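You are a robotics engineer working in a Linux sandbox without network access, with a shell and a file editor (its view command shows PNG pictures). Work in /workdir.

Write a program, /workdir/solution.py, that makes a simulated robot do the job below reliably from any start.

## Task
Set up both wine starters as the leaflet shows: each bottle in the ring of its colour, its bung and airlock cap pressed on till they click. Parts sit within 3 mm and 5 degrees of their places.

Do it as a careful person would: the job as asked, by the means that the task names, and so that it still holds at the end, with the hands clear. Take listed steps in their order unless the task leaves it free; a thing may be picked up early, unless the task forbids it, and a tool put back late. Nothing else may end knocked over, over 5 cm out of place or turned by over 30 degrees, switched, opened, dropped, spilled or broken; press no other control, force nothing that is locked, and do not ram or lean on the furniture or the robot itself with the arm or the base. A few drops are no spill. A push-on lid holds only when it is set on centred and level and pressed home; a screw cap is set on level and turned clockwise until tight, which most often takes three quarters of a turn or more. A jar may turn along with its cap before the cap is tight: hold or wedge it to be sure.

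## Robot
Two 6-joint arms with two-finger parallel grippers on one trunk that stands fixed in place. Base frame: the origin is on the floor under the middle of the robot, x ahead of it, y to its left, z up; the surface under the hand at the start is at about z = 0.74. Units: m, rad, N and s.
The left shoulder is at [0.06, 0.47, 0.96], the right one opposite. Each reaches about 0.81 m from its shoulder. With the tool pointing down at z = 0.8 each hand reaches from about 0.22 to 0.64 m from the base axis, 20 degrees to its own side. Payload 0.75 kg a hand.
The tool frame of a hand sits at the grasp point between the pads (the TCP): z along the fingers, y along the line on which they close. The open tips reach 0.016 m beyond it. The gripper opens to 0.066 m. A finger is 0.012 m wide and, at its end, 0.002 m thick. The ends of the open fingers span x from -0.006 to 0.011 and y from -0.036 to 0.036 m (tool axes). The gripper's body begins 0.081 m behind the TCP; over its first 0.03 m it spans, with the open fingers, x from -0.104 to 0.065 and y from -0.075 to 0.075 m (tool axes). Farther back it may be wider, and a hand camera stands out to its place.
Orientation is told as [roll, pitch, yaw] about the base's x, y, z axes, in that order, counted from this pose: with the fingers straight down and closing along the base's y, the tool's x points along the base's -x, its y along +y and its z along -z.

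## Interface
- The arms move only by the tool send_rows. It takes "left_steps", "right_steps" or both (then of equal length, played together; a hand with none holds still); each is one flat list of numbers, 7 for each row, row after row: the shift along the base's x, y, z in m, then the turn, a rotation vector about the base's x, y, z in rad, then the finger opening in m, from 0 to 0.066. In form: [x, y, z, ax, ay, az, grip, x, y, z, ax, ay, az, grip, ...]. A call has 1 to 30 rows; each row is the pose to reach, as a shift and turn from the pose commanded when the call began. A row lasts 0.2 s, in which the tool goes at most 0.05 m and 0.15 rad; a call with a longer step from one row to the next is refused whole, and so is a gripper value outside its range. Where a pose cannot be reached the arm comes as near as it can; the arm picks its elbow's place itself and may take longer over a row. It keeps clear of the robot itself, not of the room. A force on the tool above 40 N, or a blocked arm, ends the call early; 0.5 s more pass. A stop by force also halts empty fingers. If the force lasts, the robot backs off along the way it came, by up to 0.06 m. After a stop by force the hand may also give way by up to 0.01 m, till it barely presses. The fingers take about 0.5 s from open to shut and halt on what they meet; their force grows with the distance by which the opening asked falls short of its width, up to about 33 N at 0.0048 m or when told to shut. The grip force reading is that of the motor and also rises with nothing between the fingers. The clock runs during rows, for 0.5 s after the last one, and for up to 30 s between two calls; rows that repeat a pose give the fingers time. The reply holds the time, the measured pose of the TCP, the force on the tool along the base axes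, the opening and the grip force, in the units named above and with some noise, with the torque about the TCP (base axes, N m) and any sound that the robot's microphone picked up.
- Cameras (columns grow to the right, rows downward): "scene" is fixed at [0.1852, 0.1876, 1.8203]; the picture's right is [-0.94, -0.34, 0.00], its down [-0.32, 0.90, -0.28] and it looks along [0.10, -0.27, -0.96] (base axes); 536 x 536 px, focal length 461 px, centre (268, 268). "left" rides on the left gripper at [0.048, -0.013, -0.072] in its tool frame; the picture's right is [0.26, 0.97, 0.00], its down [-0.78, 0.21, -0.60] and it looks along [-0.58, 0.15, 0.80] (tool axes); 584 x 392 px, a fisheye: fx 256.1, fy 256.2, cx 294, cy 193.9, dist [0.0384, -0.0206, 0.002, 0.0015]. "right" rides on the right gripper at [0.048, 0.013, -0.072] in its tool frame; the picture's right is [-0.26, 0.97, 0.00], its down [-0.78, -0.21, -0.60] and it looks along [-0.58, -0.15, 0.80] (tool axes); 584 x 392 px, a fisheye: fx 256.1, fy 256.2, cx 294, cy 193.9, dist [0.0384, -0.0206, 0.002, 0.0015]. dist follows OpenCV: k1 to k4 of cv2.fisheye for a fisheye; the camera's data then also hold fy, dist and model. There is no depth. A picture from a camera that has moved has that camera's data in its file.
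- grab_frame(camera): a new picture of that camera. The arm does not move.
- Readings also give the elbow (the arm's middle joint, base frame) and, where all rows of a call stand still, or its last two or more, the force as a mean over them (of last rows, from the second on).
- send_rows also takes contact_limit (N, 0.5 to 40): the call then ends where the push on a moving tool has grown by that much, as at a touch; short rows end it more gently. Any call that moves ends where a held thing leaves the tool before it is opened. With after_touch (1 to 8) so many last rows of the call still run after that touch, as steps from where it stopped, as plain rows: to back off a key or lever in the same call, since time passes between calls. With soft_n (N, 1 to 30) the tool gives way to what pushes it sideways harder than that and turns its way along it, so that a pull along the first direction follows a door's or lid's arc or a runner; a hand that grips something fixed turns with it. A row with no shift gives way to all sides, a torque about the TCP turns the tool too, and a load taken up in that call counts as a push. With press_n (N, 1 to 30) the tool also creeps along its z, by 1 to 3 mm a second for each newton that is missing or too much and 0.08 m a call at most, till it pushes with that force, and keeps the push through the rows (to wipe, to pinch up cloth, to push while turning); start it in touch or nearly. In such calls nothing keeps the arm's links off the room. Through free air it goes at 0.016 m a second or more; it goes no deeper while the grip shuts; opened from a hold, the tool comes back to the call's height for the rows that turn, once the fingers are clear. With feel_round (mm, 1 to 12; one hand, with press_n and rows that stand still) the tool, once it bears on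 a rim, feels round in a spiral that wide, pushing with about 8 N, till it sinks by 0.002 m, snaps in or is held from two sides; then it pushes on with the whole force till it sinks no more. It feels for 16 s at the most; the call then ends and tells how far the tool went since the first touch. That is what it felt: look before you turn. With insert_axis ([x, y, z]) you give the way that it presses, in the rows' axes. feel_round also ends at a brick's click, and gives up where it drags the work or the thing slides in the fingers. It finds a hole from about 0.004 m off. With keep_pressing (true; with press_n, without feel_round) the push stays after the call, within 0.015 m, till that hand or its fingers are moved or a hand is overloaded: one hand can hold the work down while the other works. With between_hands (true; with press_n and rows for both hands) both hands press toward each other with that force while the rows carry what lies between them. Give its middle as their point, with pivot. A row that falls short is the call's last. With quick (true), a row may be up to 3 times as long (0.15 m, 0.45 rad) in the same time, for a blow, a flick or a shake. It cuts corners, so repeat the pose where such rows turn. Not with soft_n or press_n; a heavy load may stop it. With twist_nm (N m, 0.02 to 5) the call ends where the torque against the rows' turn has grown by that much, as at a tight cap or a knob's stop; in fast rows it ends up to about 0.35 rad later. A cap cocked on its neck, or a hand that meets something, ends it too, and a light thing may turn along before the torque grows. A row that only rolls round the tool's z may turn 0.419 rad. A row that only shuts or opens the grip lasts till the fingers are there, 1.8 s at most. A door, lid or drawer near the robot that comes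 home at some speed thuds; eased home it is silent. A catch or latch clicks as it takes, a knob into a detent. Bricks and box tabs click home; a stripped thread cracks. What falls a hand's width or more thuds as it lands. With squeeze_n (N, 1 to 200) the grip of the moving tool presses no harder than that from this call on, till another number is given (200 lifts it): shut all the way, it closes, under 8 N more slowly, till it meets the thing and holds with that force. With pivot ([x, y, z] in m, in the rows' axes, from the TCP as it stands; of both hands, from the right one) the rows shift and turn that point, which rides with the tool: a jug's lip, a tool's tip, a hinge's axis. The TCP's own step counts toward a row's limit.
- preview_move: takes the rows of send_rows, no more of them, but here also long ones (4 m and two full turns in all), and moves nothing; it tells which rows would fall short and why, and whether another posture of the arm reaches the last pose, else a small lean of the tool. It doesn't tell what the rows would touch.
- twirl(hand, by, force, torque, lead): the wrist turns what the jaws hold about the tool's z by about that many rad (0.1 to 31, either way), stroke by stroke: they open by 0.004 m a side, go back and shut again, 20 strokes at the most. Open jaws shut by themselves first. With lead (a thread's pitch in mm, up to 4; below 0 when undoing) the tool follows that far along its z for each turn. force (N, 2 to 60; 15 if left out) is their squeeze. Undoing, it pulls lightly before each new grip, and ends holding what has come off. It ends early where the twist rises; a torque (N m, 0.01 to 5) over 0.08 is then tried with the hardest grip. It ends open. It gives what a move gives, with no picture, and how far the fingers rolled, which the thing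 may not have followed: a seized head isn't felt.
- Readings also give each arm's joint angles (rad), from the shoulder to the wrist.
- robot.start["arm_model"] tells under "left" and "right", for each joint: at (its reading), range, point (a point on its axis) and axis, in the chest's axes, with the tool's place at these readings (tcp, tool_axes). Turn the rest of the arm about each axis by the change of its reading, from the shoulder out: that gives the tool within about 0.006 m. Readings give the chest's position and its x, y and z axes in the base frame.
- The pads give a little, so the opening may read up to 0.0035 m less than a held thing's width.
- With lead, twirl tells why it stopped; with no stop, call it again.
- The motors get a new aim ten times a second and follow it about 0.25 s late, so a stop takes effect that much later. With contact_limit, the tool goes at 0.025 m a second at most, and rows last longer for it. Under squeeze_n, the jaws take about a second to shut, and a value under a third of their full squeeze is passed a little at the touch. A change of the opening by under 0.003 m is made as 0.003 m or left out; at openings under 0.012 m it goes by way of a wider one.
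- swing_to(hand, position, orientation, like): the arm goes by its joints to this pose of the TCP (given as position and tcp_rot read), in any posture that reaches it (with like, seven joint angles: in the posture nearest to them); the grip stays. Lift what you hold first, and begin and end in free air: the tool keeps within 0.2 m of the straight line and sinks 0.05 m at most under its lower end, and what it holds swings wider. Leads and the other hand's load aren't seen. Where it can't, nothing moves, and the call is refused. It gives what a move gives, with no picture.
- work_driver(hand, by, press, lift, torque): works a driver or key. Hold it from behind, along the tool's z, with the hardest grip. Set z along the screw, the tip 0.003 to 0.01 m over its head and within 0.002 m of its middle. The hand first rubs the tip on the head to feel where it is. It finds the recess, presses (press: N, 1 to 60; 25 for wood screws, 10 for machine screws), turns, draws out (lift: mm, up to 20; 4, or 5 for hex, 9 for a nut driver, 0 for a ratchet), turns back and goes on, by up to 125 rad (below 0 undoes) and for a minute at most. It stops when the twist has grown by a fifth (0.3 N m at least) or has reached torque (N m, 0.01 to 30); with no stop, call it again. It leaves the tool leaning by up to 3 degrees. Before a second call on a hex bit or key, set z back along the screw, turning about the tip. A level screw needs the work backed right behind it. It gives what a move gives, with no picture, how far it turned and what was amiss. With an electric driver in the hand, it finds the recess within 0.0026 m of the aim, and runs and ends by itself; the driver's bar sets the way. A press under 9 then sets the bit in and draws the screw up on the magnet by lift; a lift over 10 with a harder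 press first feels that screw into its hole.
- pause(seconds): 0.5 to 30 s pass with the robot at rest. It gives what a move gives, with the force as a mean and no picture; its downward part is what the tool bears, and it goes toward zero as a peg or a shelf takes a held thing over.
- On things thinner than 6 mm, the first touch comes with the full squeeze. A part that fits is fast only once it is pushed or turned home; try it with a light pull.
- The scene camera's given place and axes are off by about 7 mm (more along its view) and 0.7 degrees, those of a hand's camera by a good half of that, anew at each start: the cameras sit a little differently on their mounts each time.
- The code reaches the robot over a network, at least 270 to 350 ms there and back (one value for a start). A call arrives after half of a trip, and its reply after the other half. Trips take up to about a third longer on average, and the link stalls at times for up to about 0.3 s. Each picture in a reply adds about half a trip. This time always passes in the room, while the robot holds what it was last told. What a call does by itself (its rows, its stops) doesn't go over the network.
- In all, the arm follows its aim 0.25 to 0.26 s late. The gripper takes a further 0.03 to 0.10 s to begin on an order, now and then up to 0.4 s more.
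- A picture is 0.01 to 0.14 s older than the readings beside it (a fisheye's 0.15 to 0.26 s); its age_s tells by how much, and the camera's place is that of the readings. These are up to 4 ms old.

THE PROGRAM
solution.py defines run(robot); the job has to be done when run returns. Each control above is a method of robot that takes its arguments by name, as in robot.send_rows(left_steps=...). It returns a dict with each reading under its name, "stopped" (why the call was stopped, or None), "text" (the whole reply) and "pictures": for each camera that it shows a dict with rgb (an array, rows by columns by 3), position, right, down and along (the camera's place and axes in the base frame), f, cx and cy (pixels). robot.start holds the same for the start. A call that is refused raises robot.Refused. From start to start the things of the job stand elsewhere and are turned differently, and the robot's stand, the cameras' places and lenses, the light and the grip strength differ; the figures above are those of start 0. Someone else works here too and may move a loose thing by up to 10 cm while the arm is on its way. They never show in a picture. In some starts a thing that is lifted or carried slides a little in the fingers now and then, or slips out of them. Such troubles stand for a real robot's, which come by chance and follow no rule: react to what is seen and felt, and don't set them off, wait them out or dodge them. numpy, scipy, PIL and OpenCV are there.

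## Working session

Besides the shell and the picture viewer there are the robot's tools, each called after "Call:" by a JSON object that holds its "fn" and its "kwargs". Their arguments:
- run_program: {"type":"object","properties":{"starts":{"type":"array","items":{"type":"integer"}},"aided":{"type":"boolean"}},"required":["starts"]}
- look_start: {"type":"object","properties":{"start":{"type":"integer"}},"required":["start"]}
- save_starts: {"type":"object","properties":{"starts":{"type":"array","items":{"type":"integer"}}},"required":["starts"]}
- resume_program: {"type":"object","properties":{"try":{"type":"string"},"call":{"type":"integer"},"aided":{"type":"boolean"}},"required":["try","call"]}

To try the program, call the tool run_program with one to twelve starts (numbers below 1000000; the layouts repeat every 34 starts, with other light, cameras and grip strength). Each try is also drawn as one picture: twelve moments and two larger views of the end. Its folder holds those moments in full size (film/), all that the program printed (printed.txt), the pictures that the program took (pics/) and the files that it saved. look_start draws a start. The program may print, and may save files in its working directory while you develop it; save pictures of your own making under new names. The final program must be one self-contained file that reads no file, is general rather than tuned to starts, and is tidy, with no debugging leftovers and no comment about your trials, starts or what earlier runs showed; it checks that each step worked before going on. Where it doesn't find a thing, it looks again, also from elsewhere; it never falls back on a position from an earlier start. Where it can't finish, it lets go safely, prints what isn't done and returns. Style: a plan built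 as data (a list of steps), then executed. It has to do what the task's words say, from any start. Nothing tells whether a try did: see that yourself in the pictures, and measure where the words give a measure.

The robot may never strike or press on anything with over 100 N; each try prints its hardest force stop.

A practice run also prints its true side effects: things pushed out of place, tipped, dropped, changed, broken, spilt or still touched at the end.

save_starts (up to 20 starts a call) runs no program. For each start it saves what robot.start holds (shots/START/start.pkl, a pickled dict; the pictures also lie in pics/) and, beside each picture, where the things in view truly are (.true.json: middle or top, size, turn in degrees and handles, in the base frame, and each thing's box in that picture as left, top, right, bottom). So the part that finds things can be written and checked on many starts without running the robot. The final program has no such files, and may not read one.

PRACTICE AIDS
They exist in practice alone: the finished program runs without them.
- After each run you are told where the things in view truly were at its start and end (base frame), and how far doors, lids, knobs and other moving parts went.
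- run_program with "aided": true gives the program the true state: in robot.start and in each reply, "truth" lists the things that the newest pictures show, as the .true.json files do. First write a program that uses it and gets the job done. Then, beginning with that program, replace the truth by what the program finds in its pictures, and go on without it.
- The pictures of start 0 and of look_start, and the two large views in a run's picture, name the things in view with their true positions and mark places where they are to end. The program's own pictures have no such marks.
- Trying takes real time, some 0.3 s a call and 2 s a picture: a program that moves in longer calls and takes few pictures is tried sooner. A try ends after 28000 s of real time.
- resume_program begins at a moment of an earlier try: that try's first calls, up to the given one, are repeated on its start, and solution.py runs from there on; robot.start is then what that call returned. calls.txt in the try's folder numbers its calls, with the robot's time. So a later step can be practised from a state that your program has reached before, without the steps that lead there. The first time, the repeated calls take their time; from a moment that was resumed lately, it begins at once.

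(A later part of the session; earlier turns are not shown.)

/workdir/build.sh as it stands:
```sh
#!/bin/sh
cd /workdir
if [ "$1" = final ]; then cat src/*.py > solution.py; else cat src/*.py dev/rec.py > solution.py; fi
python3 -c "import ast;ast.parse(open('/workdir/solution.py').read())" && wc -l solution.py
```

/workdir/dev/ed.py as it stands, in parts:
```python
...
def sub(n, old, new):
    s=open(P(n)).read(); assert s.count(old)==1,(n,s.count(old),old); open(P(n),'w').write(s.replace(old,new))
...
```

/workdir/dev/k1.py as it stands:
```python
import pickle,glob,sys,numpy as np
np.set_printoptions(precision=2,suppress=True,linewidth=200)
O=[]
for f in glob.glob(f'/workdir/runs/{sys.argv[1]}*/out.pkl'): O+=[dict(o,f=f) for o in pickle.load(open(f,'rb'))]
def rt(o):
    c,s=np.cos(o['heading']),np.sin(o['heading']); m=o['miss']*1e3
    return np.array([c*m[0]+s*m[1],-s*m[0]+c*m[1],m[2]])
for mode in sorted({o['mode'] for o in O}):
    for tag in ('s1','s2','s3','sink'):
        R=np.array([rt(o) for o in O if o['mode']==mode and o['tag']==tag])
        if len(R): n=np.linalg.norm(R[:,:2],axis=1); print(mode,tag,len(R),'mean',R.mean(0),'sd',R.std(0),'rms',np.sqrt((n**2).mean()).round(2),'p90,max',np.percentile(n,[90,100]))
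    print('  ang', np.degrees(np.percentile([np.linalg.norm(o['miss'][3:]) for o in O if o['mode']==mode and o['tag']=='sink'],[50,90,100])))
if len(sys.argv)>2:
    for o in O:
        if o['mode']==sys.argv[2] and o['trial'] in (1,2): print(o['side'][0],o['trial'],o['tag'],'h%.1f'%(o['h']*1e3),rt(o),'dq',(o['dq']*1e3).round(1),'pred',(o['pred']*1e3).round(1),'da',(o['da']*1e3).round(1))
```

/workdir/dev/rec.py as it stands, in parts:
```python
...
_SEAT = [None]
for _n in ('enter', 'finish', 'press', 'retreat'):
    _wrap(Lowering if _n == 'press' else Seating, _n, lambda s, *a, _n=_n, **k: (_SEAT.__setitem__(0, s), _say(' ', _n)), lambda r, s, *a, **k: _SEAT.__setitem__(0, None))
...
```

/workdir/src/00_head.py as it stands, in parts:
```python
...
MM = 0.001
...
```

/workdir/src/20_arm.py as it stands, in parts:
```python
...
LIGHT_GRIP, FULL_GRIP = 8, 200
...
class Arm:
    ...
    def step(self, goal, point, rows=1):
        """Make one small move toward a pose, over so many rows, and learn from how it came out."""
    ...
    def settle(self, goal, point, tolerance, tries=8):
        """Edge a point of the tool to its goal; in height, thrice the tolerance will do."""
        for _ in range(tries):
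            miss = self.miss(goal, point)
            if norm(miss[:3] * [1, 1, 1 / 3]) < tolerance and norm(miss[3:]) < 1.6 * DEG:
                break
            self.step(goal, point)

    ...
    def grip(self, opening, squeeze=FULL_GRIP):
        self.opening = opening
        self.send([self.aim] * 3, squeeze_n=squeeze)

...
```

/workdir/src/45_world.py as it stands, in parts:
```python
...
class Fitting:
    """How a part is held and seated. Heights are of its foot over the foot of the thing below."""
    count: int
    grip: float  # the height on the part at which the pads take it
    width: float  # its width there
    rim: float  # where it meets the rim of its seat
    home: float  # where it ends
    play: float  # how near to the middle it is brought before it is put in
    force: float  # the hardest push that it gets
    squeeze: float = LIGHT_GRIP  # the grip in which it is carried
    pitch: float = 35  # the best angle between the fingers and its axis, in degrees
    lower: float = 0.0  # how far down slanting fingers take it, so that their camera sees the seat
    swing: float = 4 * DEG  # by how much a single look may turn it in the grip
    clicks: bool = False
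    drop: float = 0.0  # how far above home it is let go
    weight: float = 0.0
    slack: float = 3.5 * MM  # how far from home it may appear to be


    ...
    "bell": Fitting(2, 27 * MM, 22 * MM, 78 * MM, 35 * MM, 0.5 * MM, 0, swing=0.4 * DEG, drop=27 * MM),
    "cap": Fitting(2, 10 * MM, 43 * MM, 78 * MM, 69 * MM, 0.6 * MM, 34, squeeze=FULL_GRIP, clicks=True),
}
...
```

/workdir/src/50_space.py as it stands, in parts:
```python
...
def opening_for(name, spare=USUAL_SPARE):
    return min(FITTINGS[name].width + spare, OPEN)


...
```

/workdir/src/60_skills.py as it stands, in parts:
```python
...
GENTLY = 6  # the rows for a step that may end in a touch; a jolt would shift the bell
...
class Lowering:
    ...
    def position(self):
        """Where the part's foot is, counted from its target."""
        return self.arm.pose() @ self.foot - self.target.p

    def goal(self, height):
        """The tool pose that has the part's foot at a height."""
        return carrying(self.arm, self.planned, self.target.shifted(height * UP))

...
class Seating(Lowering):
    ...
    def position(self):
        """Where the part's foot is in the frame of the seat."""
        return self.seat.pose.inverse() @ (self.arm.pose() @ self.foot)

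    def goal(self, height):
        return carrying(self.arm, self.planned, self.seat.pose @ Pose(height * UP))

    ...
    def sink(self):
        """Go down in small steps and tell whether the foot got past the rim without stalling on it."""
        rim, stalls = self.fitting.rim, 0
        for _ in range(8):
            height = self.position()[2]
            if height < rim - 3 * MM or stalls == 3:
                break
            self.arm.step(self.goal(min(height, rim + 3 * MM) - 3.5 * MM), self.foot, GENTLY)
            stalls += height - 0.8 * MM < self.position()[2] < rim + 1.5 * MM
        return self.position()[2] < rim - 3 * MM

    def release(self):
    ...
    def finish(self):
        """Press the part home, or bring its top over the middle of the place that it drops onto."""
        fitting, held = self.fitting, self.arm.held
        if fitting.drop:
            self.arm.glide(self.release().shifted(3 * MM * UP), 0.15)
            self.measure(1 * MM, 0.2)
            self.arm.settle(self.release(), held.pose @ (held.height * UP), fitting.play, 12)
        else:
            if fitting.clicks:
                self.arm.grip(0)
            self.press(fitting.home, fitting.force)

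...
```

```bash
cd /workdir/dev; python3 k1.py 041 open | grep -v ' s[12] h' | cut -c1-150 | head -64
```

```text
new2 s1 58 mean [-0.07  0.02 -0.43] sd [0.52 0.86 1.1 ] rms 1.01 p90,max [1.46 2.62]
new2 s2 111 mean [ 0.12 -0.03  0.19] sd [0.52 0.77 1.3 ] rms 0.94 p90,max [1.51 3.01]
new2 s3 28 mean [0.02 0.01 0.35] sd [0.2  0.21 0.69] rms 0.29 p90,max [0.42 0.45]
new2 sink 152 mean [-0.18 -0.03 -0.58] sd [0.59 0.99 1.19] rms 1.17 p90,max [1.96 2.59]
  ang [0.6  1.08 1.48]
open s1 54 mean [-0.06 -0.21 -0.14] sd [0.53 0.72 1.47] rms 0.92 p90,max [1.36 2.27]
open s2 124 mean [-0.03 -0.01  0.22] sd [0.52 0.66 1.42] rms 0.84 p90,max [1.3  2.41]
open s3 28 mean [ 0.   -0.08  0.14] sd [0.3  0.27 1.01] rms 0.41 p90,max [0.46 1.26]
open sink 153 mean [ 0.12 -0.21 -0.39] sd [1.02 0.82 1.1 ] rms 1.33 p90,max [2.18 3.82]
  ang [0.62 0.97 1.36]
l 1 s3 h7.9 [-0.18  0.33 -0.45] dq [-2.   1.   1.5  1.9 -1.  -2. ] pred [0. 0. 0. 0. 0. 0.] da [-4.6 -0.6  1.4 -0.2 -0.3 -1. ]
l 1 sink h5.1 [0.43 0.84 0.22] dq [-1.5 -0.5  9.3  3.2 -6.6 -4.1] pred [0. 0. 0. 0. 0. 0.] da [-0.   0.3  7.9  1.4 -8.  -2.1]
l 1 sink h1.8 [0.31 0.77 0.83] dq [ 0.5  1.6  8.4  0.2 -9.3 -1. ] pred [0. 0. 0. 0. 0. 0.] da [-0.   0.4  7.8  1.4 -8.  -2.1]
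l 1 sink h0.9 [-0.22  1.11 -1.54] dq [-0.6  0.5  3.6  1.6 -6.7 -2. ] pred [0. 0. 0. 0. 0. 0.] da [-0.   0.4  7.7  1.4 -7.9 -2.2]
l 1 sink h-1.6 [-0.3   1.17 -0.04] dq [-0.2  0.6  7.6  2.  -8.7 -3.9] pred [0. 0. 0. 0. 0. 0.] da [-0.   0.5  7.5  1.4 -7.9 -2.2]
l 1 sink h-4.3 [-0.15  1.13  0.17] dq [ 0.4  0.6  7.7  0.3 -7.7 -1. ] pred [0. 0. 0. 0. 0. 0.] da [-0.   0.6  7.4  1.5 -7.8 -2.2]
l 1 sink h-6.2 [-0.3   1.38 -0.54] dq [-0.3  0.8  5.5  0.9 -6.9 -2. ] pred [0. 0. 0. 0. 0. 0.] da [-0.   0.7  7.3  1.5 -7.8 -2.2]
l 2 s3 h6.0 [-0.18 -0.17 -0.02] dq [-0.   1.8  1.8  4.9 -3.4  2.1] pred [0. 0. 0. 0. 0. 0.] da [ 9.9  1.1  2.3  0.3 -2.7  2.5]
l 2 sink h3.2 [ 0.21 -0.42  0.25] dq [ 0.2  1.3  6.4  0.1 -5.3 -0. ] pred [0. 0. 0. 0. 0. 0.] da [ 0.   1.   7.  -1.4 -7.8  2.2]
l 2 sink h0.5 [ 0.34 -1.1   0.25] dq [ 0.9  1.5  6.6  0.  -7.   4.9] pred [0. 0. 0. 0. 0. 0.] da [ 0.   1.   7.  -1.5 -7.8  2.3]
l 2 sink h-0.7 [-0.08 -1.35 -1.35] dq [ 0.6  0.1  5.  -2.  -8.3  0.2] pred [0. 0. 0. 0. 0. 0.] da [ 0.   1.1  6.9 -1.5 -7.8  2.3]
l 2 sink h-4.2 [ 0.13 -1.7   1.04] dq [ 0.3  2.4  7.7 -0.1 -7.8  0. ] pred [0. 0. 0. 0. 0. 0.] da [ 0.   1.2  6.8 -1.5 -7.8  2.3]
l 2 sink h-5.9 [-0.8  -1.82 -0.84] dq [ 0.   3.1  2.  -1.  -6.7  2.8] pred [0. 0. 0. 0. 0. 0.] da [ 0.   1.2  6.7 -1.6 -7.8  2.4]
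l 2 sink h-9.0 [-0.47 -1.7   0.64] dq [-0.   1.2  8.8 -2.3 -8.9  3.9] pred [0. 0. 0. 0. 0. 0.] da [ 0.   1.3  6.6 -1.6 -7.7  2.4]
r 1 s3 h4.0 [-0.17  0.11  0.09] dq [ 0.1  0.3  4.8 -3.3 -5.2  1.7] pred [0. 0. 0. 0. 0. 0.] da [-4.7 12.3 15.2  1.7 -2.8 -4.5]
r 1 sink h2.5 [ 0.22  0.1  -0.97] dq [ 0.3 -0.7  6.7  0.3 -6.9 -1.7] pred [0. 0. 0. 0. 0. 0.] da [-0.   1.3  6.6  1.6 -7.8 -2.1]
r 1 sink h0.4 [ 0.42  0.33 -0.44] dq [-0.4  0.3  7.   1.7 -8.2 -0.2] pred [0. 0. 0. 0. 0. 0.] da [-0.   1.4  6.5  1.7 -7.8 -2.1]
r 1 sink h-1.1 [ 0.44  0.46 -1.01] dq [-0.  -0.2  6.7  1.  -9.1 -1.1] pred [0. 0. 0. 0. 0. 0.] da [-0.   1.4  6.4  1.7 -7.8 -2.1]
r 1 sink h-3.1 [ 1.08  0.54 -0.48] dq [ 0.1 -0.5  7.4  0.1 -6.6  0.1] pred [0. 0. 0. 0. 0. 0.] da [-0.   1.5  6.4  1.8 -7.8 -2.2]
r 1 sink h-4.3 [ 1.02  0.66 -1.26] dq [ 0.   0.7  3.5  0.2 -5.  -5.8] pred [0. 0. 0. 0. 0. 0.] da [-0.   1.6  6.3  1.8 -7.7 -2.2]
r 1 sink h-6.2 [ 1.34  0.84 -0.61] dq [-0.   0.4  5.8 -0.  -6.1 -0.1] pred [0. 0. 0. 0. 0. 0.] da [-0.   1.6  6.2  1.9 -7.7 -2.3]
r 2 s3 h5.8 [ 0.18  0.25 -0.99] dq [ 2.   0.3 -0.2 -2.4  5.7  3.7] pred [0. 0. 0. 0. 0. 0.] da [ 8.3 -8.9  4.1  0.6 -4.5  1.6]
r 2 sink h4.3 [ 0.62  0.5  -1.01] dq [ 0.5 -0.1  5.5 -4.8 -3.7  7. ] pred [0. 0. 0. 0. 0. 0.] da [ 0.   1.4  6.6 -3.4 -7.2  4.8]
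r 2 sink h1.9 [ 1.19  0.56 -0.09] dq [ 0.1 -0.2  8.5 -3.8 -7.3  3.1] pred [0. 0. 0. 0. 0. 0.] da [ 0.   1.4  6.6 -3.5 -7.2  4.9]
r 2 sink h0.0 [ 1.15  0.09 -0.62] dq [ 0.5 -0.   7.4 -3.  -9.6  5. ] pred [0. 0. 0. 0. 0. 0.] da [ 0.   1.5  6.5 -3.5 -7.2  5. ]
r 2 sink h-0.5 [ 0.75  0.13 -1.93] dq [ 0.2  0.1  3.5 -4.5 -6.2  6. ] pred [0. 0. 0. 0. 0. 0.] da [ 0.   1.6  6.4 -3.6 -7.1  5. ]
r 2 sink h-2.7 [ 0.47 -1.91 -0.29] dq [  0.3   0.3   6.8   7.2 -12.2   1. ] pred [0. 0. 0. 0. 0. 0.] da [ 0.   1.6  6.3 -3.7 -7.1  5.1]
r 2 sink h-5.1 [ 1.02 -2.25 -0.12] dq [-0.2  0.1  7.3  0.1 -6.9 -0.8] pred [0. 0. 0. 0. 0. 0.] da [ 0.   1.7  6.2 -3.8 -7.1  5.2]
r 2 sink h-7.0 [ 1.05 -2.09 -0.66] dq [-0.1  1.4  4.5 -3.1 -5.1  0. ] pred [0. 0. 0. 0. 0. 0.] da [ 0.   1.7  6.2 -3.8 -7.1  5.3]
l 1 s3 h4.8 [ 0.41 -0.12  1.23] dq [-0.2 -0.6  8.5 -0.1 -4.5  0. ] pred [0. 0. 0. 0. 0. 0.] da [ 3.5 10.3  3.5  2.2 -1.7 -1.3]
l 1 sink h-0.1 [1.51 0.   2.46] dq [  0.2  -0.6  15.9   0.1 -11.5  -3. ] pred [0. 0. 0. 0. 0. 0.] da [-0.   0.2  8.1  1.4 -8.1 -2.2]
l 1 sink h-2.3 [ 1.71 -0.12 -0.32] dq [ 0.  -0.2  7.7  1.9 -7.5 -2.1] pred [0. 0. 0. 0. 0. 0.] da [-0.   0.2  8.   1.4 -8.  -2.2]
l 1 sink h-2.8 [ 1.26 -0.04 -1.98] dq [-0.3 -0.6  4.3  1.9 -7.4 -2.9] pred [0. 0. 0. 0. 0. 0.] da [-0.   0.3  7.8  1.4 -8.  -2.2]
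l 1 sink h-5.7 [ 1.63 -0.01  0.39] dq [-0.2 -0.1  9.5  1.8 -8.6 -2.1] pred [0. 0. 0. 0. 0. 0.] da [-0.   0.4  7.7  1.4 -7.9 -2.2]
l 1 sink h-5.8 [ 1.49  0.18 -2.45] dq [-0.1 -1.   2.8 -0.  -4.3 -0. ] pred [0. 0. 0. 0. 0. 0.] da [-0.   0.5  7.6  1.5 -7.9 -2.2]
l 1 sink h-8.7 [1.66 0.43 0.37] dq [ 0.   0.2  9.4  0.  -9.8 -0.1] pred [0. 0. 0. 0. 0. 0.] da [-0.   0.5  7.5  1.5 -7.9 -2.3]
l 2 s3 h5.0 [ 0.4  -0.13 -0.39] dq [ 0.9  1.6  1.3 -0.3 -2.6 -0. ] pred [0. 0. 0. 0. 0. 0.] da [ 0.2  1.4  2.4 -0.8 -3.7  0.3]
l 2 sink h1.7 [-0.18 -0.88  0.81] dq [ 1.1  3.5  6.2 -0.8 -9.6  0.1] pred [0. 0. 0. 0. 0. 0.] da [ 0.   1.1  6.9 -1.5 -7.8  2.3]
l 2 sink h-1.1 [ 0.71 -0.81  0.22] dq [ 0.3 -0.5  9.3 -2.1 -6.7  2.8] pred [0. 0. 0. 0. 0. 0.] da [ 0.   1.1  6.9 -1.5 -7.8  2.3]
l 2 sink h-3.2 [-0.16 -1.01 -0.31] dq [ 0.5  3.   4.1 -2.3 -8.8  2.1] pred [0. 0. 0. 0. 0. 0.] da [ 0.   1.2  6.8 -1.5 -7.8  2.3]
l 2 sink h-4.9 [-0.15 -1.16 -0.83] dq [ 0.1  0.9  4.3 -0.2 -5.1  1.9] pred [0. 0. 0. 0. 0. 0.] da [ 0.   1.3  6.7 -1.6 -7.8  2.3]
l 2 sink h-8.4 [ 0.2  -1.51  1.03] dq [  0.6   1.2  10.   -1.7 -10.5   0.2] pred [0. 0. 0. 0. 0. 0.] da [ 0.   1.3  6.6 -1.6 -7.7  2.4]
r 1 s3 h2.2 [-0.38  0.1  -0.2 ] dq [ 0.1  0.9  0.6 -0.9  4.   1. ] pred [0. 0. 0. 0. 0. 0.] da [ 0.2 -9.6  3.5  0.   0.2 -1.2]
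r 1 sink h1.0 [ 0.46  0.31 -1.26] dq [-0.4 -0.6  3.7 -0.  -0.1 -0.1] pred [0. 0. 0. 0. 0. 0.] da [-0.   1.4  6.5  1.7 -7.8 -2.2]
r 1 sink h-1.8 [1.06 0.74 0.31] dq [-0.4  0.1  9.1  0.  -8.8  0.2] pred [0. 0. 0. 0. 0. 0.] da [-0.   1.5  6.4  1.8 -7.8 -2.2]
r 1 sink h-2.7 [ 0.73  0.8  -1.66] dq [ 0.2  0.8  2.7 -0.1 -5.5  1.8] pred [0. 0. 0. 0. 0. 0.] da [-0.   1.5  6.3  1.8 -7.8 -2.2]
r 1 sink h-5.9 [1.61 0.92 0.7 ] dq [  0.3  -0.4  11.4   0.1 -10.7  -0. ] pred [0. 0. 0. 0. 0. 0.] da [-0.   1.6  6.3  1.9 -7.7 -2.3]
r 1 sink h-6.5 [ 1.28  1.09 -1.84] dq [-0.2  0.2  3.4  1.1 -6.8  0.2] pred [0. 0. 0. 0. 0. 0.] da [-0.   1.7  6.2  1.9 -7.7 -2.3]
r 2 s3 h7.1 [ 0.78 -1.   -1.41] dq [ 0.5  0.2 -0.1  0.5  0.  -0. ] pred [0. 0. 0. 0. 0. 0.] da [-8.6  3.  -7.  -5.6 -0.1 -0.7]
r 2 sink h5.2 [-0.97 -0.97 -0.56] dq [-1.3  5.3  0.3 -0.9 -8.6 -0.1] pred [0. 0. 0. 0. 0. 0.] da [ 0.   1.4  6.6 -3.5 -7.2  5. ]
r 2 sink h5.0 [-2.18 -0.89 -2.37] dq [-0.   2.  -0.2 -3.9 -5.4  0.1] pred [0. 0. 0. 0. 0. 0.] da [ 0.   1.4  6.5 -3.6 -7.1  5. ]
r 2 sink h3.2 [-3.32 -0.59 -0.71] dq [ -0.3   2.9   4.2  -6.9 -10.   10. ] pred [0. 0. 0. 0. 0. 0.] da [ 0.   1.5  6.5 -3.7 -7.1  5.1]
r 2 sink h-0.5 [-2.2  -0.68  1.22] dq [ 0.2  0.2 11.1 -3.1 -7.7  4. ] pred [0. 0. 0. 0. 0. 0.] da [ 0.   1.5  6.4 -3.8 -7.1  5.2]
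r 2 sink h-1.5 [-2.6  -0.39 -1.5 ] dq [-0.9  2.   0.6 -0.3 -2.5  1.8] pred [0. 0. 0. 0. 0. 0.] da [ 0.   1.6  6.3 -3.8 -7.1  5.3]
```

```bash
cd /workdir; grep -n "def opening_for" -A6 src/50_space.py; cat dev/ed.py; cat tr.sh; cat src/10_shapes.py | sed -n 1,80p
```

```text
122:def opening_for(name, spare=USUAL_SPARE):
123-    return min(FITTINGS[name].width + spare, OPEN)
124-
125-
126-def strain(q):
127-    """A cost for joint positions that are near their ends, stretch the elbow or twist the wrist."""
128-    margin = np.minimum(q - JOINTS_LOW, JOINTS_HIGH - q)
import glob
def P(n): return glob.glob(f'/workdir/src/{n}*.py')[0] if not n.startswith('/') else n
def sub(n, old, new):
    s=open(P(n)).read(); assert s.count(old)==1,(n,s.count(old),old); open(P(n),'w').write(s.replace(old,new))
def between(n, a, b, new):
    s=open(P(n)).read(); i=s.index(a); j=s.index(b,i) if b else len(s); open(P(n),'w').write(s[:i]+new+s[j:])
#!/bin/sh
# digest of a run's traces
for f in /workdir/runs/$1*/trace.txt; do echo "== $f"; grep "TROUBLE\|DROPPED\|RELAY\|STAND\|stand_up\|WAY True\|accept\|REFUSED\|hold False\|!!\|end;${2:+\|$2}" $f | grep -v "'snap'}" | cut -c1-${W:-170}; done
# ---------------------------------------------------------------- shapes

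@dataclass(frozen=True)
class Drum:
    """A cylinder round a thing's axis, in millimetres. Its form says which edges show: the
    outline of a solid, the near side of a sleeve, both circles of a face, and none of glass."""
    bottom: float
    top: float
    radius: float
    colour: str = ""
    form: str = "solid"
    bore: float = 0.0


def bottle_shape(wine, band):
    return (Drum(5.5, 94.5, 30.5, wine), Drum(128.8, 146.6, 18.9, band, "sleeve"),
            Drum(156.5, 156.5, 19.9, "white", "face", 14.7), Drum(0, 105, 34, form="glass"),
            Drum(105, 120, 28, form="glass"), Drum(120, 156, 20.5, form="glass"))


SHAPES = {
    "purple ring": (Drum(0, 18, 43.4, "purple", bore=36),),
    "yellow ring": (Drum(0, 18, 43.4, "yellow", bore=36),),
    "plum bottle": bottle_shape("plum", "purple"),
    "apple bottle": bottle_shape("apple", "yellow"),
    "bung": (Drum(0.8, 3.4, 11.5, "red"), Drum(3.4, 16.2, 13.5, "red"), Drum(16.2, 29, 18.8, "red"),
             Drum(29, 29, 5.1, "dark", "face")),
    "airlock": (Drum(1.4, 24.2, 3.75, "pale"), Drum(24.2, 78, 17.2, "pale", bore=14.6),
                Drum(49.3, 50.7, 17.5, "dark", "sleeve"), Drum(28.3, 62, 4.9, "dark", "sleeve"),
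                Drum(77.4, 77.4, 17.5, "white", "face", 14.5)),
    "bell": (Drum(0.8, 29.1, 11, "pale"),),
    "cap": (Drum(0, 12, 21.5, "red"),),
}


@dataclass(eq=False)
class Thing:
    """A round thing; its pose is that of the middle of its foot, with z along its axis."""
    name: str
    pose: Pose

    @property
    def drums(self):
        return SHAPES[self.name]

    @property
    def height(self):
        return max(drum.top for drum in self.drums) * MM

    @property
    def radius(self):
        return max(drum.radius for drum in self.drums) * MM

    @property
    def middle(self):
        return self.pose @ [0, 0, self.height / 2]

    @property
    def lies(self):
        return abs(self.pose.axis[2]) < 0.85

    def end_for_end(self):
        return self.pose @ Pose(self.height * UP, about_y(np.pi))

    @property
    def surface(self):
        """Points on its surface, in its own frame."""
        return MM * np.array([(drum.radius * np.cos(angle), drum.radius * np.sin(angle), height)
                              for drum in self.drums if drum.form in ("solid", "glass")
                              for height in np.linspace(drum.bottom, drum.top, int((drum.top - drum.bottom) / 30) + 2)
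                              for angle in np.arange(0, 360, 40) * DEG])

    def distance(self, points):
        """How far points are from its surface."""
        local = self.pose.inverse() @ points / MM
        radius, height = norm(local[..., :2]), local[..., 2]
        gaps = [(radius - drum.radius, np.maximum(drum.bottom - height, height - drum.top))
                for drum in self.drums]
        return MM * np.min([np.where((a > 0) & (b > 0), np.hypot(a, b), np.maximum(a, b))
                            for a, b in gaps], axis=0)
```

```bash
cd /workdir/dev; python3 b8.py 036_start65 1 | cut -c1-170; python3 b8.py 036_start64 0 | cut -c1-170
```

```text
606 ttle[-1  1]0, lock[0 0]2, bell[ 1 -1]2,  cap[ 1  0 59]3, 
610 ttle[-1  1]0, lock[0 0]2, bell[ 1 -1]2,  cap[ 1 -2 50]2,  step [-0.2 -1.2 83.9] ang0.8 load 0 fz 4 gap 41.7
611 ttle[-1  1]0, lock[0 0]2, bell[ 1 -1]2,  cap[ 1 -2 48]2,  step [-0.1 -1.2 82.3] ang0.6 load 0 fz 3 gap 41.7
612 ttle[-1  1]0, lock[0 0]2, bell[ 1 -1]2,  cap[ 1 -1 47]2,  step [ 0.2 -0.2 81.2] ang0.6 load 0 fz 2 gap 41.7
616 ttle[-1  1]0, lock[0 1]2, bell[ 1 -1]2,  cap[ 1  1 43]2,  step [-0.1 1.2 77.6] ang1.0 load 0 fz 4 gap 41.7
617 ttle[-1  1]0, lock[0 1]2, bell[ 1 -1]2,  cap[ 2  0 40]1,  step [ 1.3 0.4 73.8] ang1.3 load 0 fz 2 gap 41.7 finish
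618 ttle[-1  1]0, lock[0 1]2, bell[ 0 -2]2,  cap[ 2  0 39]1, 
619 ttle[-1  1]0, lock[1 1]2, bell[ 0 -2]2,  cap[ 2  0 37]1,  step [ 0.8 0.5 71.6] ang1.2 load 0 fz 6 gap 41.7
620 ttle[0 1]0, lock[1 1]2, bell[ 1 -2]2,  cap[ 2  1 37]1,  step [ 1. 1. 71.5] ang1.0 load 0 fz 7 gap 41.7
621 ttle[0 1]0, lock[1 1]2, bell[ 1 -2]2,  cap[ 2  1 37]1,  step [ 1.5 0.9 71.3] ang0.7 load -3 fz 6 gap 41.7
622 ttle[-1  1]0, lock[0 1]1, bell[ 0 -2]1,  cap[ 1  0 37]2,  step [ 0.2 0.9 70.8] ang0.6 load -6 fz 11 gap 41.7
623 ttle[-1  1]0, lock[0 0]1, bell[ 0 -2]1,  cap[ 0  0 36]2,  step [-0.4 0. 70.3] ang0.6 load -9 fz 11 gap 41.7
624 ttle[0 1]0, lock[0 1]1, bell[ 0 -2]1,  cap[ 1  0 35]1,  !! {'heard': 'snap'} step [ 0.3 0.6 69.6] ang0.3 load -12 fz 21 gap 4
625 ttle[0 1]0, lock[1 1]1, bell[ 1 -1]1,  cap[ 1  1 36]1, 
626 ttle[0 1]0, lock[0 1]1, bell[ 0 -2]1,  cap[ 0  0 35]1, 
627 ttle[0 1]0, lock[0 1]1, bell[ 0 -2]1,  cap[ 0  0 35]1, 
537 ttle[0 0]0, lock[0 0]1, bell[ 0 -1]1,  cap[-1  1 59]2, 
541 ttle[0 0]0, lock[0 0]1, bell[ 0 -1]1,  cap[ 0  0 50]1,  step [ 0.4 -0.6 83.5] ang1.0 load 0 fz 4 gap 41.8
545 ttle[0 0]0, lock[0 0]1, bell[ 0 -1]1,  cap[-2  1 48]1,  step [-1.9 0.9 81.4] ang1.2 load 0 fz 4 gap 41.8
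546 ttle[0 0]0, lock[0 0]1, bell[ 0 -1]1,  cap[ 0  1 48]1,  step [ 0.3 0.8 81.4] ang0.7 load 0 fz 1 gap 41.8
547 ttle[0 0]0, lock[0 0]1, bell[ 0 -1]1,  cap[ 0  1 48]1,  step [ 0.7 0.5 81.3] ang0.7 load 0 fz 1 gap 41.8
548 ttle[0 0]0, lock[0 0]1, bell[ 0 -1]1,  cap[ 0  0 47]1,  step [ 0.5 -0.5 80.5] ang0.8 load 0 fz 1 gap 41.8
549 ttle[0 0]0, lock[0 0]1, bell[ 0 -1]1,  cap[-1  0 47]2,  step [-0.4 0. 80.8] ang0.6 load 0 fz 1 gap 41.8
550 ttle[0 0]0, lock[0 0]1, bell[ 0 -1]1,  cap[-1  1 44]1,  step [-0.4 0.2 77.8] ang0.7 load 0 fz 2 gap 41.8
551 ttle[0 0]0, lock[0 0]1, bell[ 0 -1]1,  cap[-1  0 42]1,  step [-0.1 -0.4 75.2] ang0.9 load 0 fz 2 gap 41.8
552 ttle[0 0]0, lock[0 0]1, bell[ 0 -1]1,  cap[ 0  0 39]1,  step [ 0.1 -0.8 72.1] ang1.1 load 0 fz 4 gap 41.8 finish
553 ttle[0 0]0, lock[0 0]1, bell[ 0 -2]1,  cap[ 0 -1 38]1, 
554 ttle[0 0]0, lock[0 0]1, bell[ 0 -1]1,  cap[ 0  0 38]1,  step [-0. -0.3 71. ] ang1.0 load 0 fz 4 gap 41.8
555 ttle[0 0]0, lock[0 1]0, bell[-1 -2]0,  cap[ 0  1 37]1,  step [ 0.2 0.9 70.8] ang0.6 load -3 fz 6 gap 41.8
556 ttle[0 0]0, lock[0 1]0, bell[-1 -2]0,  cap[ 0  1 37]1,  step [ 0.3 0.8 70.8] ang0.4 load -6 fz 10 gap 41.8
557 ttle[0 1]0, lock[0 1]0, bell[-1 -2]0,  cap[-1  1 37]1,  step [-0. 0.9 70.6] ang0.3 load -9 fz 11 gap 41.8
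558 ttle[0 1]0, lock[0 1]0, bell[-1 -2]0,  cap[-1  1 37]1,  step [ 0.3 0.8 70.5] ang0.3 load -12 fz 14 gap 41.8
559 ttle[0 0]0, lock[-1  1]0, bell[-1 -2]0,  cap[-1  0 36]1,  !! {'heard': 'snap'} step [ 0.2 -0.2 69.7] ang0.4 load -15 fz 18 gap 
560 ttle[0 1]0, lock[0 1]1, bell[-1 -2]0,  cap[ 0  0 36]1, 
561 ttle[0 1]0, lock[0 1]0, bell[-1 -2]0,  cap[ 0  1 36]0, 
562 ttle[0 1]0, lock[0 1]0, bell[-1 -2]0,  cap[ 0  1 36]0, 
```

```bash
cd /workdir/dev; python3 - <<'EOF'
from ed import *
sub('45','''    drop: float = 0.0  # how far above home it is let go
''','''    drop: float = 0.0  # how far above home it is let go
    perch: float = 0.0  # how far above home it is left to come to rest before it is pressed
''')
sub('45','''0.6 * MM, 34, squeeze=FULL_GRIP, clicks=True),''','''0.6 * MM, 34, squeeze=FULL_GRIP, clicks=True, perch=2 * MM),''')
sub('60','''            if height < rim - 3 * MM or stalls == 3:
                break
            self.arm.step(self.goal(min(height, rim + 3 * MM) - 3.5 * MM), self.foot, GENTLY)
            stalls += height - 0.8 * MM < self.position()[2] < rim + 1.5 * MM
        return self.position()[2] < rim - 3 * MM
''','''            if height < rim - 2.5 * MM or stalls == 3:
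                break
            self.arm.step(self.goal(np.clip(height - 3.5 * MM, rim - 4 * MM, rim - 0.5 * MM)), self.foot, GENTLY)
            stalls += height - 0.8 * MM < self.position()[2] < rim + 1.5 * MM
        return self.position()[2] < rim - 2.5 * MM

    def perch(self):
        """Let the part slide onto its seat by its own weight, which jolts nothing, and take it again."""
        arm, fitting = self.arm, self.fitting
        arm.grip(opening_for(self.name))
        arm.settle(self.goal(fitting.home + fitting.perch), self.foot, 0.7 * fitting.play, 12)
        arm.grip(0, LIGHT_GRIP)
''')
sub('60','''            if fitting.clicks:
                self.arm.grip(0)
''','''            if fitting.perch:
                self.perch()
            if fitting.clicks:
                self.arm.grip(0)
''')
EOF
grep -n "USUAL_SPARE" /workdir/src/*.py; sed -i "s/for _n in ('enter', 'finish', 'press', 'retreat'):/for _n in ('enter', 'finish', 'press', 'retreat'):/" rec.py; cd ..; ./build.sh
```

```text
/workdir/src/50_space.py:107:USUAL_SPARE, LEAST_SPARE = 22 * MM, 11 * MM  # by how much the open hand is wider than a part
/workdir/src/50_space.py:122:def opening_for(name, spare=USUAL_SPARE):
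/workdir/src/50_space.py:141:def best_hold(arm, name, pose, grasp, obstacles, random, reserve=1.0, spares=(USUAL_SPARE,)):
/workdir/src/50_space.py:176:            pick = best_hold(arm, part.name, part.pose, grasp, obstacles[0], random, spares=(USUAL_SPARE, LEAST_SPARE))
2138 solution.py
```

Call:
{"fn": "run_program", "kwargs": {"starts": [64,65,68,71,42,67], "aided": true}}

```text
start 64: the program ran to its end; ended at 1257 s after 687 calls; force stops 0; side effects: none; picture: runs/042_start64/film.png
truly, at the start (base frame, m): bottle board middle [0.315, -0.075, 0.756], turned 1.0 degrees; plum starter bottle middle [0.366, 0.333, 0.819], turned 17.0 degrees; airlock middle [0.277, -0.181, 0.779], turned 84.0 degrees; airlock bell middle [0.298, -0.346, 0.755], turned 92.0 degrees; apple starter bottle middle [0.231, 0.214, 0.819], turned 12.0 degrees; airlock middle [0.365, -0.251, 0.779], turned 148.0 degrees; airlock bell middle [0.503, -0.131, 0.755], turned -37.0 degrees; bored bung middle [0.323, 0.032, 0.754], turned 22.0 degrees; airlock cap middle [0.225, -0.26, 0.746], turned -120.0 degrees; bored bung middle [0.366, 0.169, 0.754], turned -103.0 degrees; airlock cap middle [0.356, -0.399, 0.746], turned 178.0 degrees; drilled block middle [0.435, -0.275, 0.754], turned -90.0 degrees; starters leaflet middle [0.683, 0.031, 0.873], turned -86.0 degrees
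truly, at the end (base frame, m): bottle board middle [0.315, -0.075, 0.756], turned 1.0 degrees; plum starter bottle middle [0.246, -0.071, 0.833], turned -33.0 degrees; airlock middle [0.385, -0.071, 0.94], turned -18.0 degrees; airlock bell middle [0.245, -0.071, 0.951], turned 43.0 degrees; apple starter bottle middle [0.384, -0.071, 0.833], turned 63.0 degrees; airlock middle [0.246, -0.071, 0.94], turned 54.0 degrees; airlock bell middle [0.385, -0.072, 0.952], turned -97.0 degrees; bored bung middle [0.246, -0.071, 0.91], turned 52.0 degrees; airlock cap middle [0.385, -0.071, 0.976], turned 150.0 degrees; bored bung middle [0.384, -0.071, 0.91], turned 118.0 degrees; airlock cap middle [0.246, -0.071, 0.976], turned 118.0 degrees; drilled block middle [0.435, -0.275, 0.754], turned -90.0 degrees
Trouble with the bell at the purple ring: the bell is not where it was
Both wine starters are set up.

start 65: the program ran to its end; ended at 1271 s after 702 calls; force stops 0; side effects: none; picture: runs/042_start65/film.png
truly, at the start (base frame, m): bottle board middle [0.384, -0.026, 0.756], turned -88.0 degrees; plum starter bottle middle [0.524, 0.154, 0.819], turned 54.0 degrees; airlock middle [0.304, -0.312, 0.779], turned 152.0 degrees; airlock bell middle [0.236, 0.176, 0.755], turned 127.0 degrees; apple starter bottle middle [0.219, 0.382, 0.819], turned -114.0 degrees; airlock middle [0.281, -0.097, 0.779], turned -113.0 degrees; airlock bell middle [0.53, -0.057, 0.755], turned 31.0 degrees; bored bung middle [0.446, 0.247, 0.754], turned 96.0 degrees; airlock cap middle [0.499, -0.407, 0.746], turned 4.0 degrees; bored bung middle [0.34, 0.152, 0.754], turned -78.0 degrees; airlock cap middle [0.327, -0.389, 0.746], turned -78.0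 degrees; drilled block middle [0.435, -0.275, 0.754], turned -90.0 degrees
truly, at the end (base frame, m): bottle board middle [0.385, -0.027, 0.756], turned -88.0 degrees; plum starter bottle middle [0.387, 0.043, 0.833], turned 32.0 degrees; airlock middle [0.39, -0.096, 0.94], turned 52.0 degrees; airlock bell middle [0.387, 0.042, 0.951], turned -114.0 degrees; apple starter bottle middle [0.39, -0.097, 0.833], turned 97.0 degrees; airlock middle [0.388, 0.043, 0.94], turned -84.0 degrees; airlock bell middle [0.391, -0.097, 0.951], turned -9.0 degrees; bored bung middle [0.387, 0.043, 0.911], turned -70.0 degrees; airlock cap middle [0.39, -0.096, 0.976], turned -78.0 degrees; bored bung middle [0.39, -0.097, 0.91], turned -26.0 degrees; airlock cap middle [0.388, 0.042, 0.976], turned -128.0 degrees; drilled block middle [0.435, -0.275, 0.754], turned -90.0 degrees
Trouble with the bung at the purple ring: the bung is not where it was
Both wine starters are set up.

start 68: the program ran to its end; ended at 1200 s after 639 calls; force stops 0; side effects: none; picture: runs/042_start68/film.png
truly, at the start (base frame, m): bottle board middle [0.399, -0.058, 0.756], turned 28.0 degrees; plum starter bottle middle [0.45, 0.349, 0.819], turned 39.0 degrees; airlock middle [0.286, -0.235, 0.779], turned -111.0 degrees; airlock bell middle [0.464, 0.117, 0.755], turned 177.0 degrees; apple starter bottle middle [0.409, 0.231, 0.819], turned -175.0 degrees; airlock middle [0.464, -0.456, 0.758], turned 16.0 degrees; airlock bell middle [0.345, -0.317, 0.755], turned -178.0 degrees; bored bung middle [0.233, 0.11, 0.754], turned 120.0 degrees; airlock cap middle [0.269, -0.4, 0.746], turned -110.0 degrees; bored bung middle [0.606, 0.183, 0.754], turned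 100.0 degrees; airlock cap middle [0.625, -0.126, 0.746], turned 101.0 degrees; drilled block middle [0.45, -0.309, 0.754], turned -76.0 degrees
truly, at the end (base frame, m): bottle board middle [0.4, -0.059, 0.756], turned 28.0 degrees; plum starter bottle middle [0.336, -0.089, 0.833], turned -1.0 degrees; airlock middle [0.46, -0.022, 0.94], turned 164.0 degrees; airlock bell middle [0.458, -0.024, 0.951], turned -145.0 degrees; apple starter bottle middle [0.46, -0.022, 0.833], turned 176.0 degrees; airlock middle [0.337, -0.089, 0.94], turned 105.0 degrees; airlock bell middle [0.335, -0.092, 0.951], turned -59.0 degrees; bored bung middle [0.336, -0.089, 0.91], turned -120.0 degrees; airlock cap middle [0.337, -0.089, 0.976], turned 31.0 degrees; bored bung middle [0.46, -0.022, 0.91], turned 97.0 degrees; airlock cap middle [0.46, -0.022, 0.976], turned 101.0 degrees; drilled block middle [0.45, -0.309, 0.754], turned -76.0 degrees
Both wine starters are set up.

start 71: the program ran to its end; ended at 1406 s after 727 calls; force stops 0; side effects: none; picture: runs/042_start71/film.png
truly, at the start (base frame, m): bottle board middle [0.566, -0.005, 0.756], turned 88.0 degrees; plum starter bottle middle [0.696, 0.212, 0.819], turned 163.0 degrees; airlock middle [0.343, -0.149, 0.779], turned -41.0 degrees; airlock bell middle [0.663, -0.309, 0.755], turned 75.0 degrees; apple starter bottle middle [0.561, 0.22, 0.819], turned 157.0 degrees; airlock middle [0.362, -0.38, 0.779], turned 124.0 degrees; airlock bell middle [0.459, -0.313, 0.755], turned -145.0 degrees; bored bung middle [0.441, 0.269, 0.754], turned -127.0 degrees; airlock cap middle [0.458, -0.38, 0.746], turned -146.0 degrees; bored bung middle [0.368, 0.081, 0.754],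 turned 21.0 degrees; airlock cap middle [0.355, -0.027, 0.746], turned -166.0 degrees; drilled block middle [0.585, -0.275, 0.754], turned -90.0 degrees
truly, at the end (base frame, m): bottle board middle [0.566, -0.005, 0.756], turned 88.0 degrees; plum starter bottle middle [0.56, -0.076, 0.833], turned 154.0 degrees; airlock middle [0.566, 0.064, 0.94], turned -11.0 degrees; airlock bell middle [0.567, 0.063, 0.951], turned -109.0 degrees; apple starter bottle middle [0.566, 0.065, 0.833], turned 148.0 degrees; airlock middle [0.561, -0.076, 0.94], turned 26.0 degrees; airlock bell middle [0.561, -0.077, 0.951], turned 0.0 degrees; bored bung middle [0.566, 0.064, 0.911], turned -17.0 degrees; airlock cap middle [0.561, -0.076, 0.976], turned 114.0 degrees; bored bung middle [0.56, -0.076, 0.91], turned -31.0 degrees; airlock cap middle [0.567, 0.063, 0.976], turned -93.0 degrees
Trouble with the bell at the yellow ring: the bell is not where it was
Both wine starters are set up.

start 42: the program ran to its end; ended at 1402 s after 760 calls; force stops 0; side effects: none; picture: runs/042_start42/film.png
truly, at the start (base frame, m): bottle board middle [0.34, 0.018, 0.756], turned -94.0 degrees; plum starter bottle middle [0.531, 0.388, 0.819], turned -28.0 degrees; airlock middle [0.473, -0.145, 0.779], turned 73.0 degrees; airlock bell middle [0.264, -0.41, 0.755], turned 57.0 degrees; apple starter bottle middle [0.491, 0.212, 0.819], turned 163.0 degrees; airlock middle [0.485, 0.069, 0.779], turned -74.0 degrees; airlock bell middle [0.546, -0.426, 0.755], turned -66.0 degrees; bored bung middle [0.341, 0.264, 0.754], turned -4.0 degrees; airlock cap middle [0.263, -0.333, 0.746], turned 172.0 degrees; bored bung middle [0.214, 0.003, 0.754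], turned -95.0 degrees; airlock cap middle [0.525, -0.262, 0.746], turned 149.0 degrees; drilled block middle [0.435, -0.275, 0.754], turned -90.0 degrees; starters leaflet middle [0.708, 0.068, 0.873], turned -97.0 degrees
truly, at the end (base frame, m): bottle board middle [0.34, 0.018, 0.756], turned -94.0 degrees; plum starter bottle middle [0.349, 0.086, 0.833], turned -76.0 degrees; airlock middle [0.34, -0.053, 0.94], turned 123.0 degrees; airlock bell middle [0.34, -0.054, 0.951], turned -3.0 degrees; apple starter bottle middle [0.34, -0.053, 0.833], turned 133.0 degrees; airlock middle [0.349, 0.085, 0.94], turned -52.0 degrees; airlock bell middle [0.349, 0.085, 0.951], turned -97.0 degrees; bored bung middle [0.349, 0.086, 0.911], turned 84.0 degrees; airlock cap middle [0.339, -0.054, 0.977], turned 101.0 degrees; bored bung middle [0.34, -0.053, 0.911], turned 134.0 degrees; airlock cap middle [0.349, 0.085, 0.976], turned 98.0 degrees; drilled block middle [0.435, -0.275, 0.754], turned -90.0 degrees
Trouble with the bell at the purple ring: the bell is not where it was
Trouble with the bell at the yellow ring: the right arm was stopped in row 27 (right hand): the arm was blocked; the commanded pose is now the measured one
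Both wine starters are set up.

start 67: the program ran to its end; ended at 1333 s after 732 calls; force stops 0; side effects: none; picture: runs/042_start67/film.png
truly, at the start (base frame, m): bottle board middle [0.447, -0.037, 0.756], turned -86.0 degrees; plum starter bottle middle [0.312, 0.329, 0.819], turned 117.0 degrees; airlock middle [0.563, -0.055, 0.779], turned -78.0 degrees; airlock bell middle [0.239, -0.07, 0.755], turned -151.0 degrees; apple starter bottle middle [0.31, 0.096, 0.819], turned -10.0 degrees; airlock middle [0.389, -0.248, 0.779], turned -129.0 degrees; airlock bell middle [0.573, -0.326, 0.755], turned 65.0 degrees; bored bung middle [0.501, 0.299, 0.754], turned 88.0 degrees; airlock cap middle [0.293, -0.134, 0.746], turned -69.0 degrees; bored bung middle [0.23, 0.144, 0.754], turned -112.0 degrees; airlock cap middle [0.346, -0.334, 0.746], turned 13.0 degrees; drilled block middle [0.485, -0.325, 0.754], turned -90.0 degrees; starters leaflet middle [0.713, -0.091, 0.873], turned -92.0 degrees
truly, at the end (base frame, m): bottle board middle [0.447, -0.037, 0.756], turned -86.0 degrees; plum starter bottle middle [0.446, 0.034, 0.833], turned 48.0 degrees; airlock middle [0.457, -0.107, 0.94], turned -116.0 degrees; airlock bell middle [0.446, 0.034, 0.951], turned -73.0 degrees; apple starter bottle middle [0.456, -0.107, 0.833], turned -39.0 degrees; airlock middle [0.446, 0.034, 0.94], turned 157.0 degrees; airlock bell middle [0.456, -0.107, 0.951], turned 5.0 degrees; bored bung middle [0.446, 0.034, 0.91], turned 167.0 degrees; airlock cap middle [0.446, 0.034, 0.976], turned -33.0 degrees; bored bung middle [0.456, -0.107, 0.91], turned 25.0 degrees; airlock cap middle [0.457, -0.107, 0.976], turned -67.0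 degrees; drilled block middle [0.485, -0.325, 0.754], turned -90.0 degrees
Trouble with the bung at the purple ring: the bung has not clicked
Both wine starters are set up.
```

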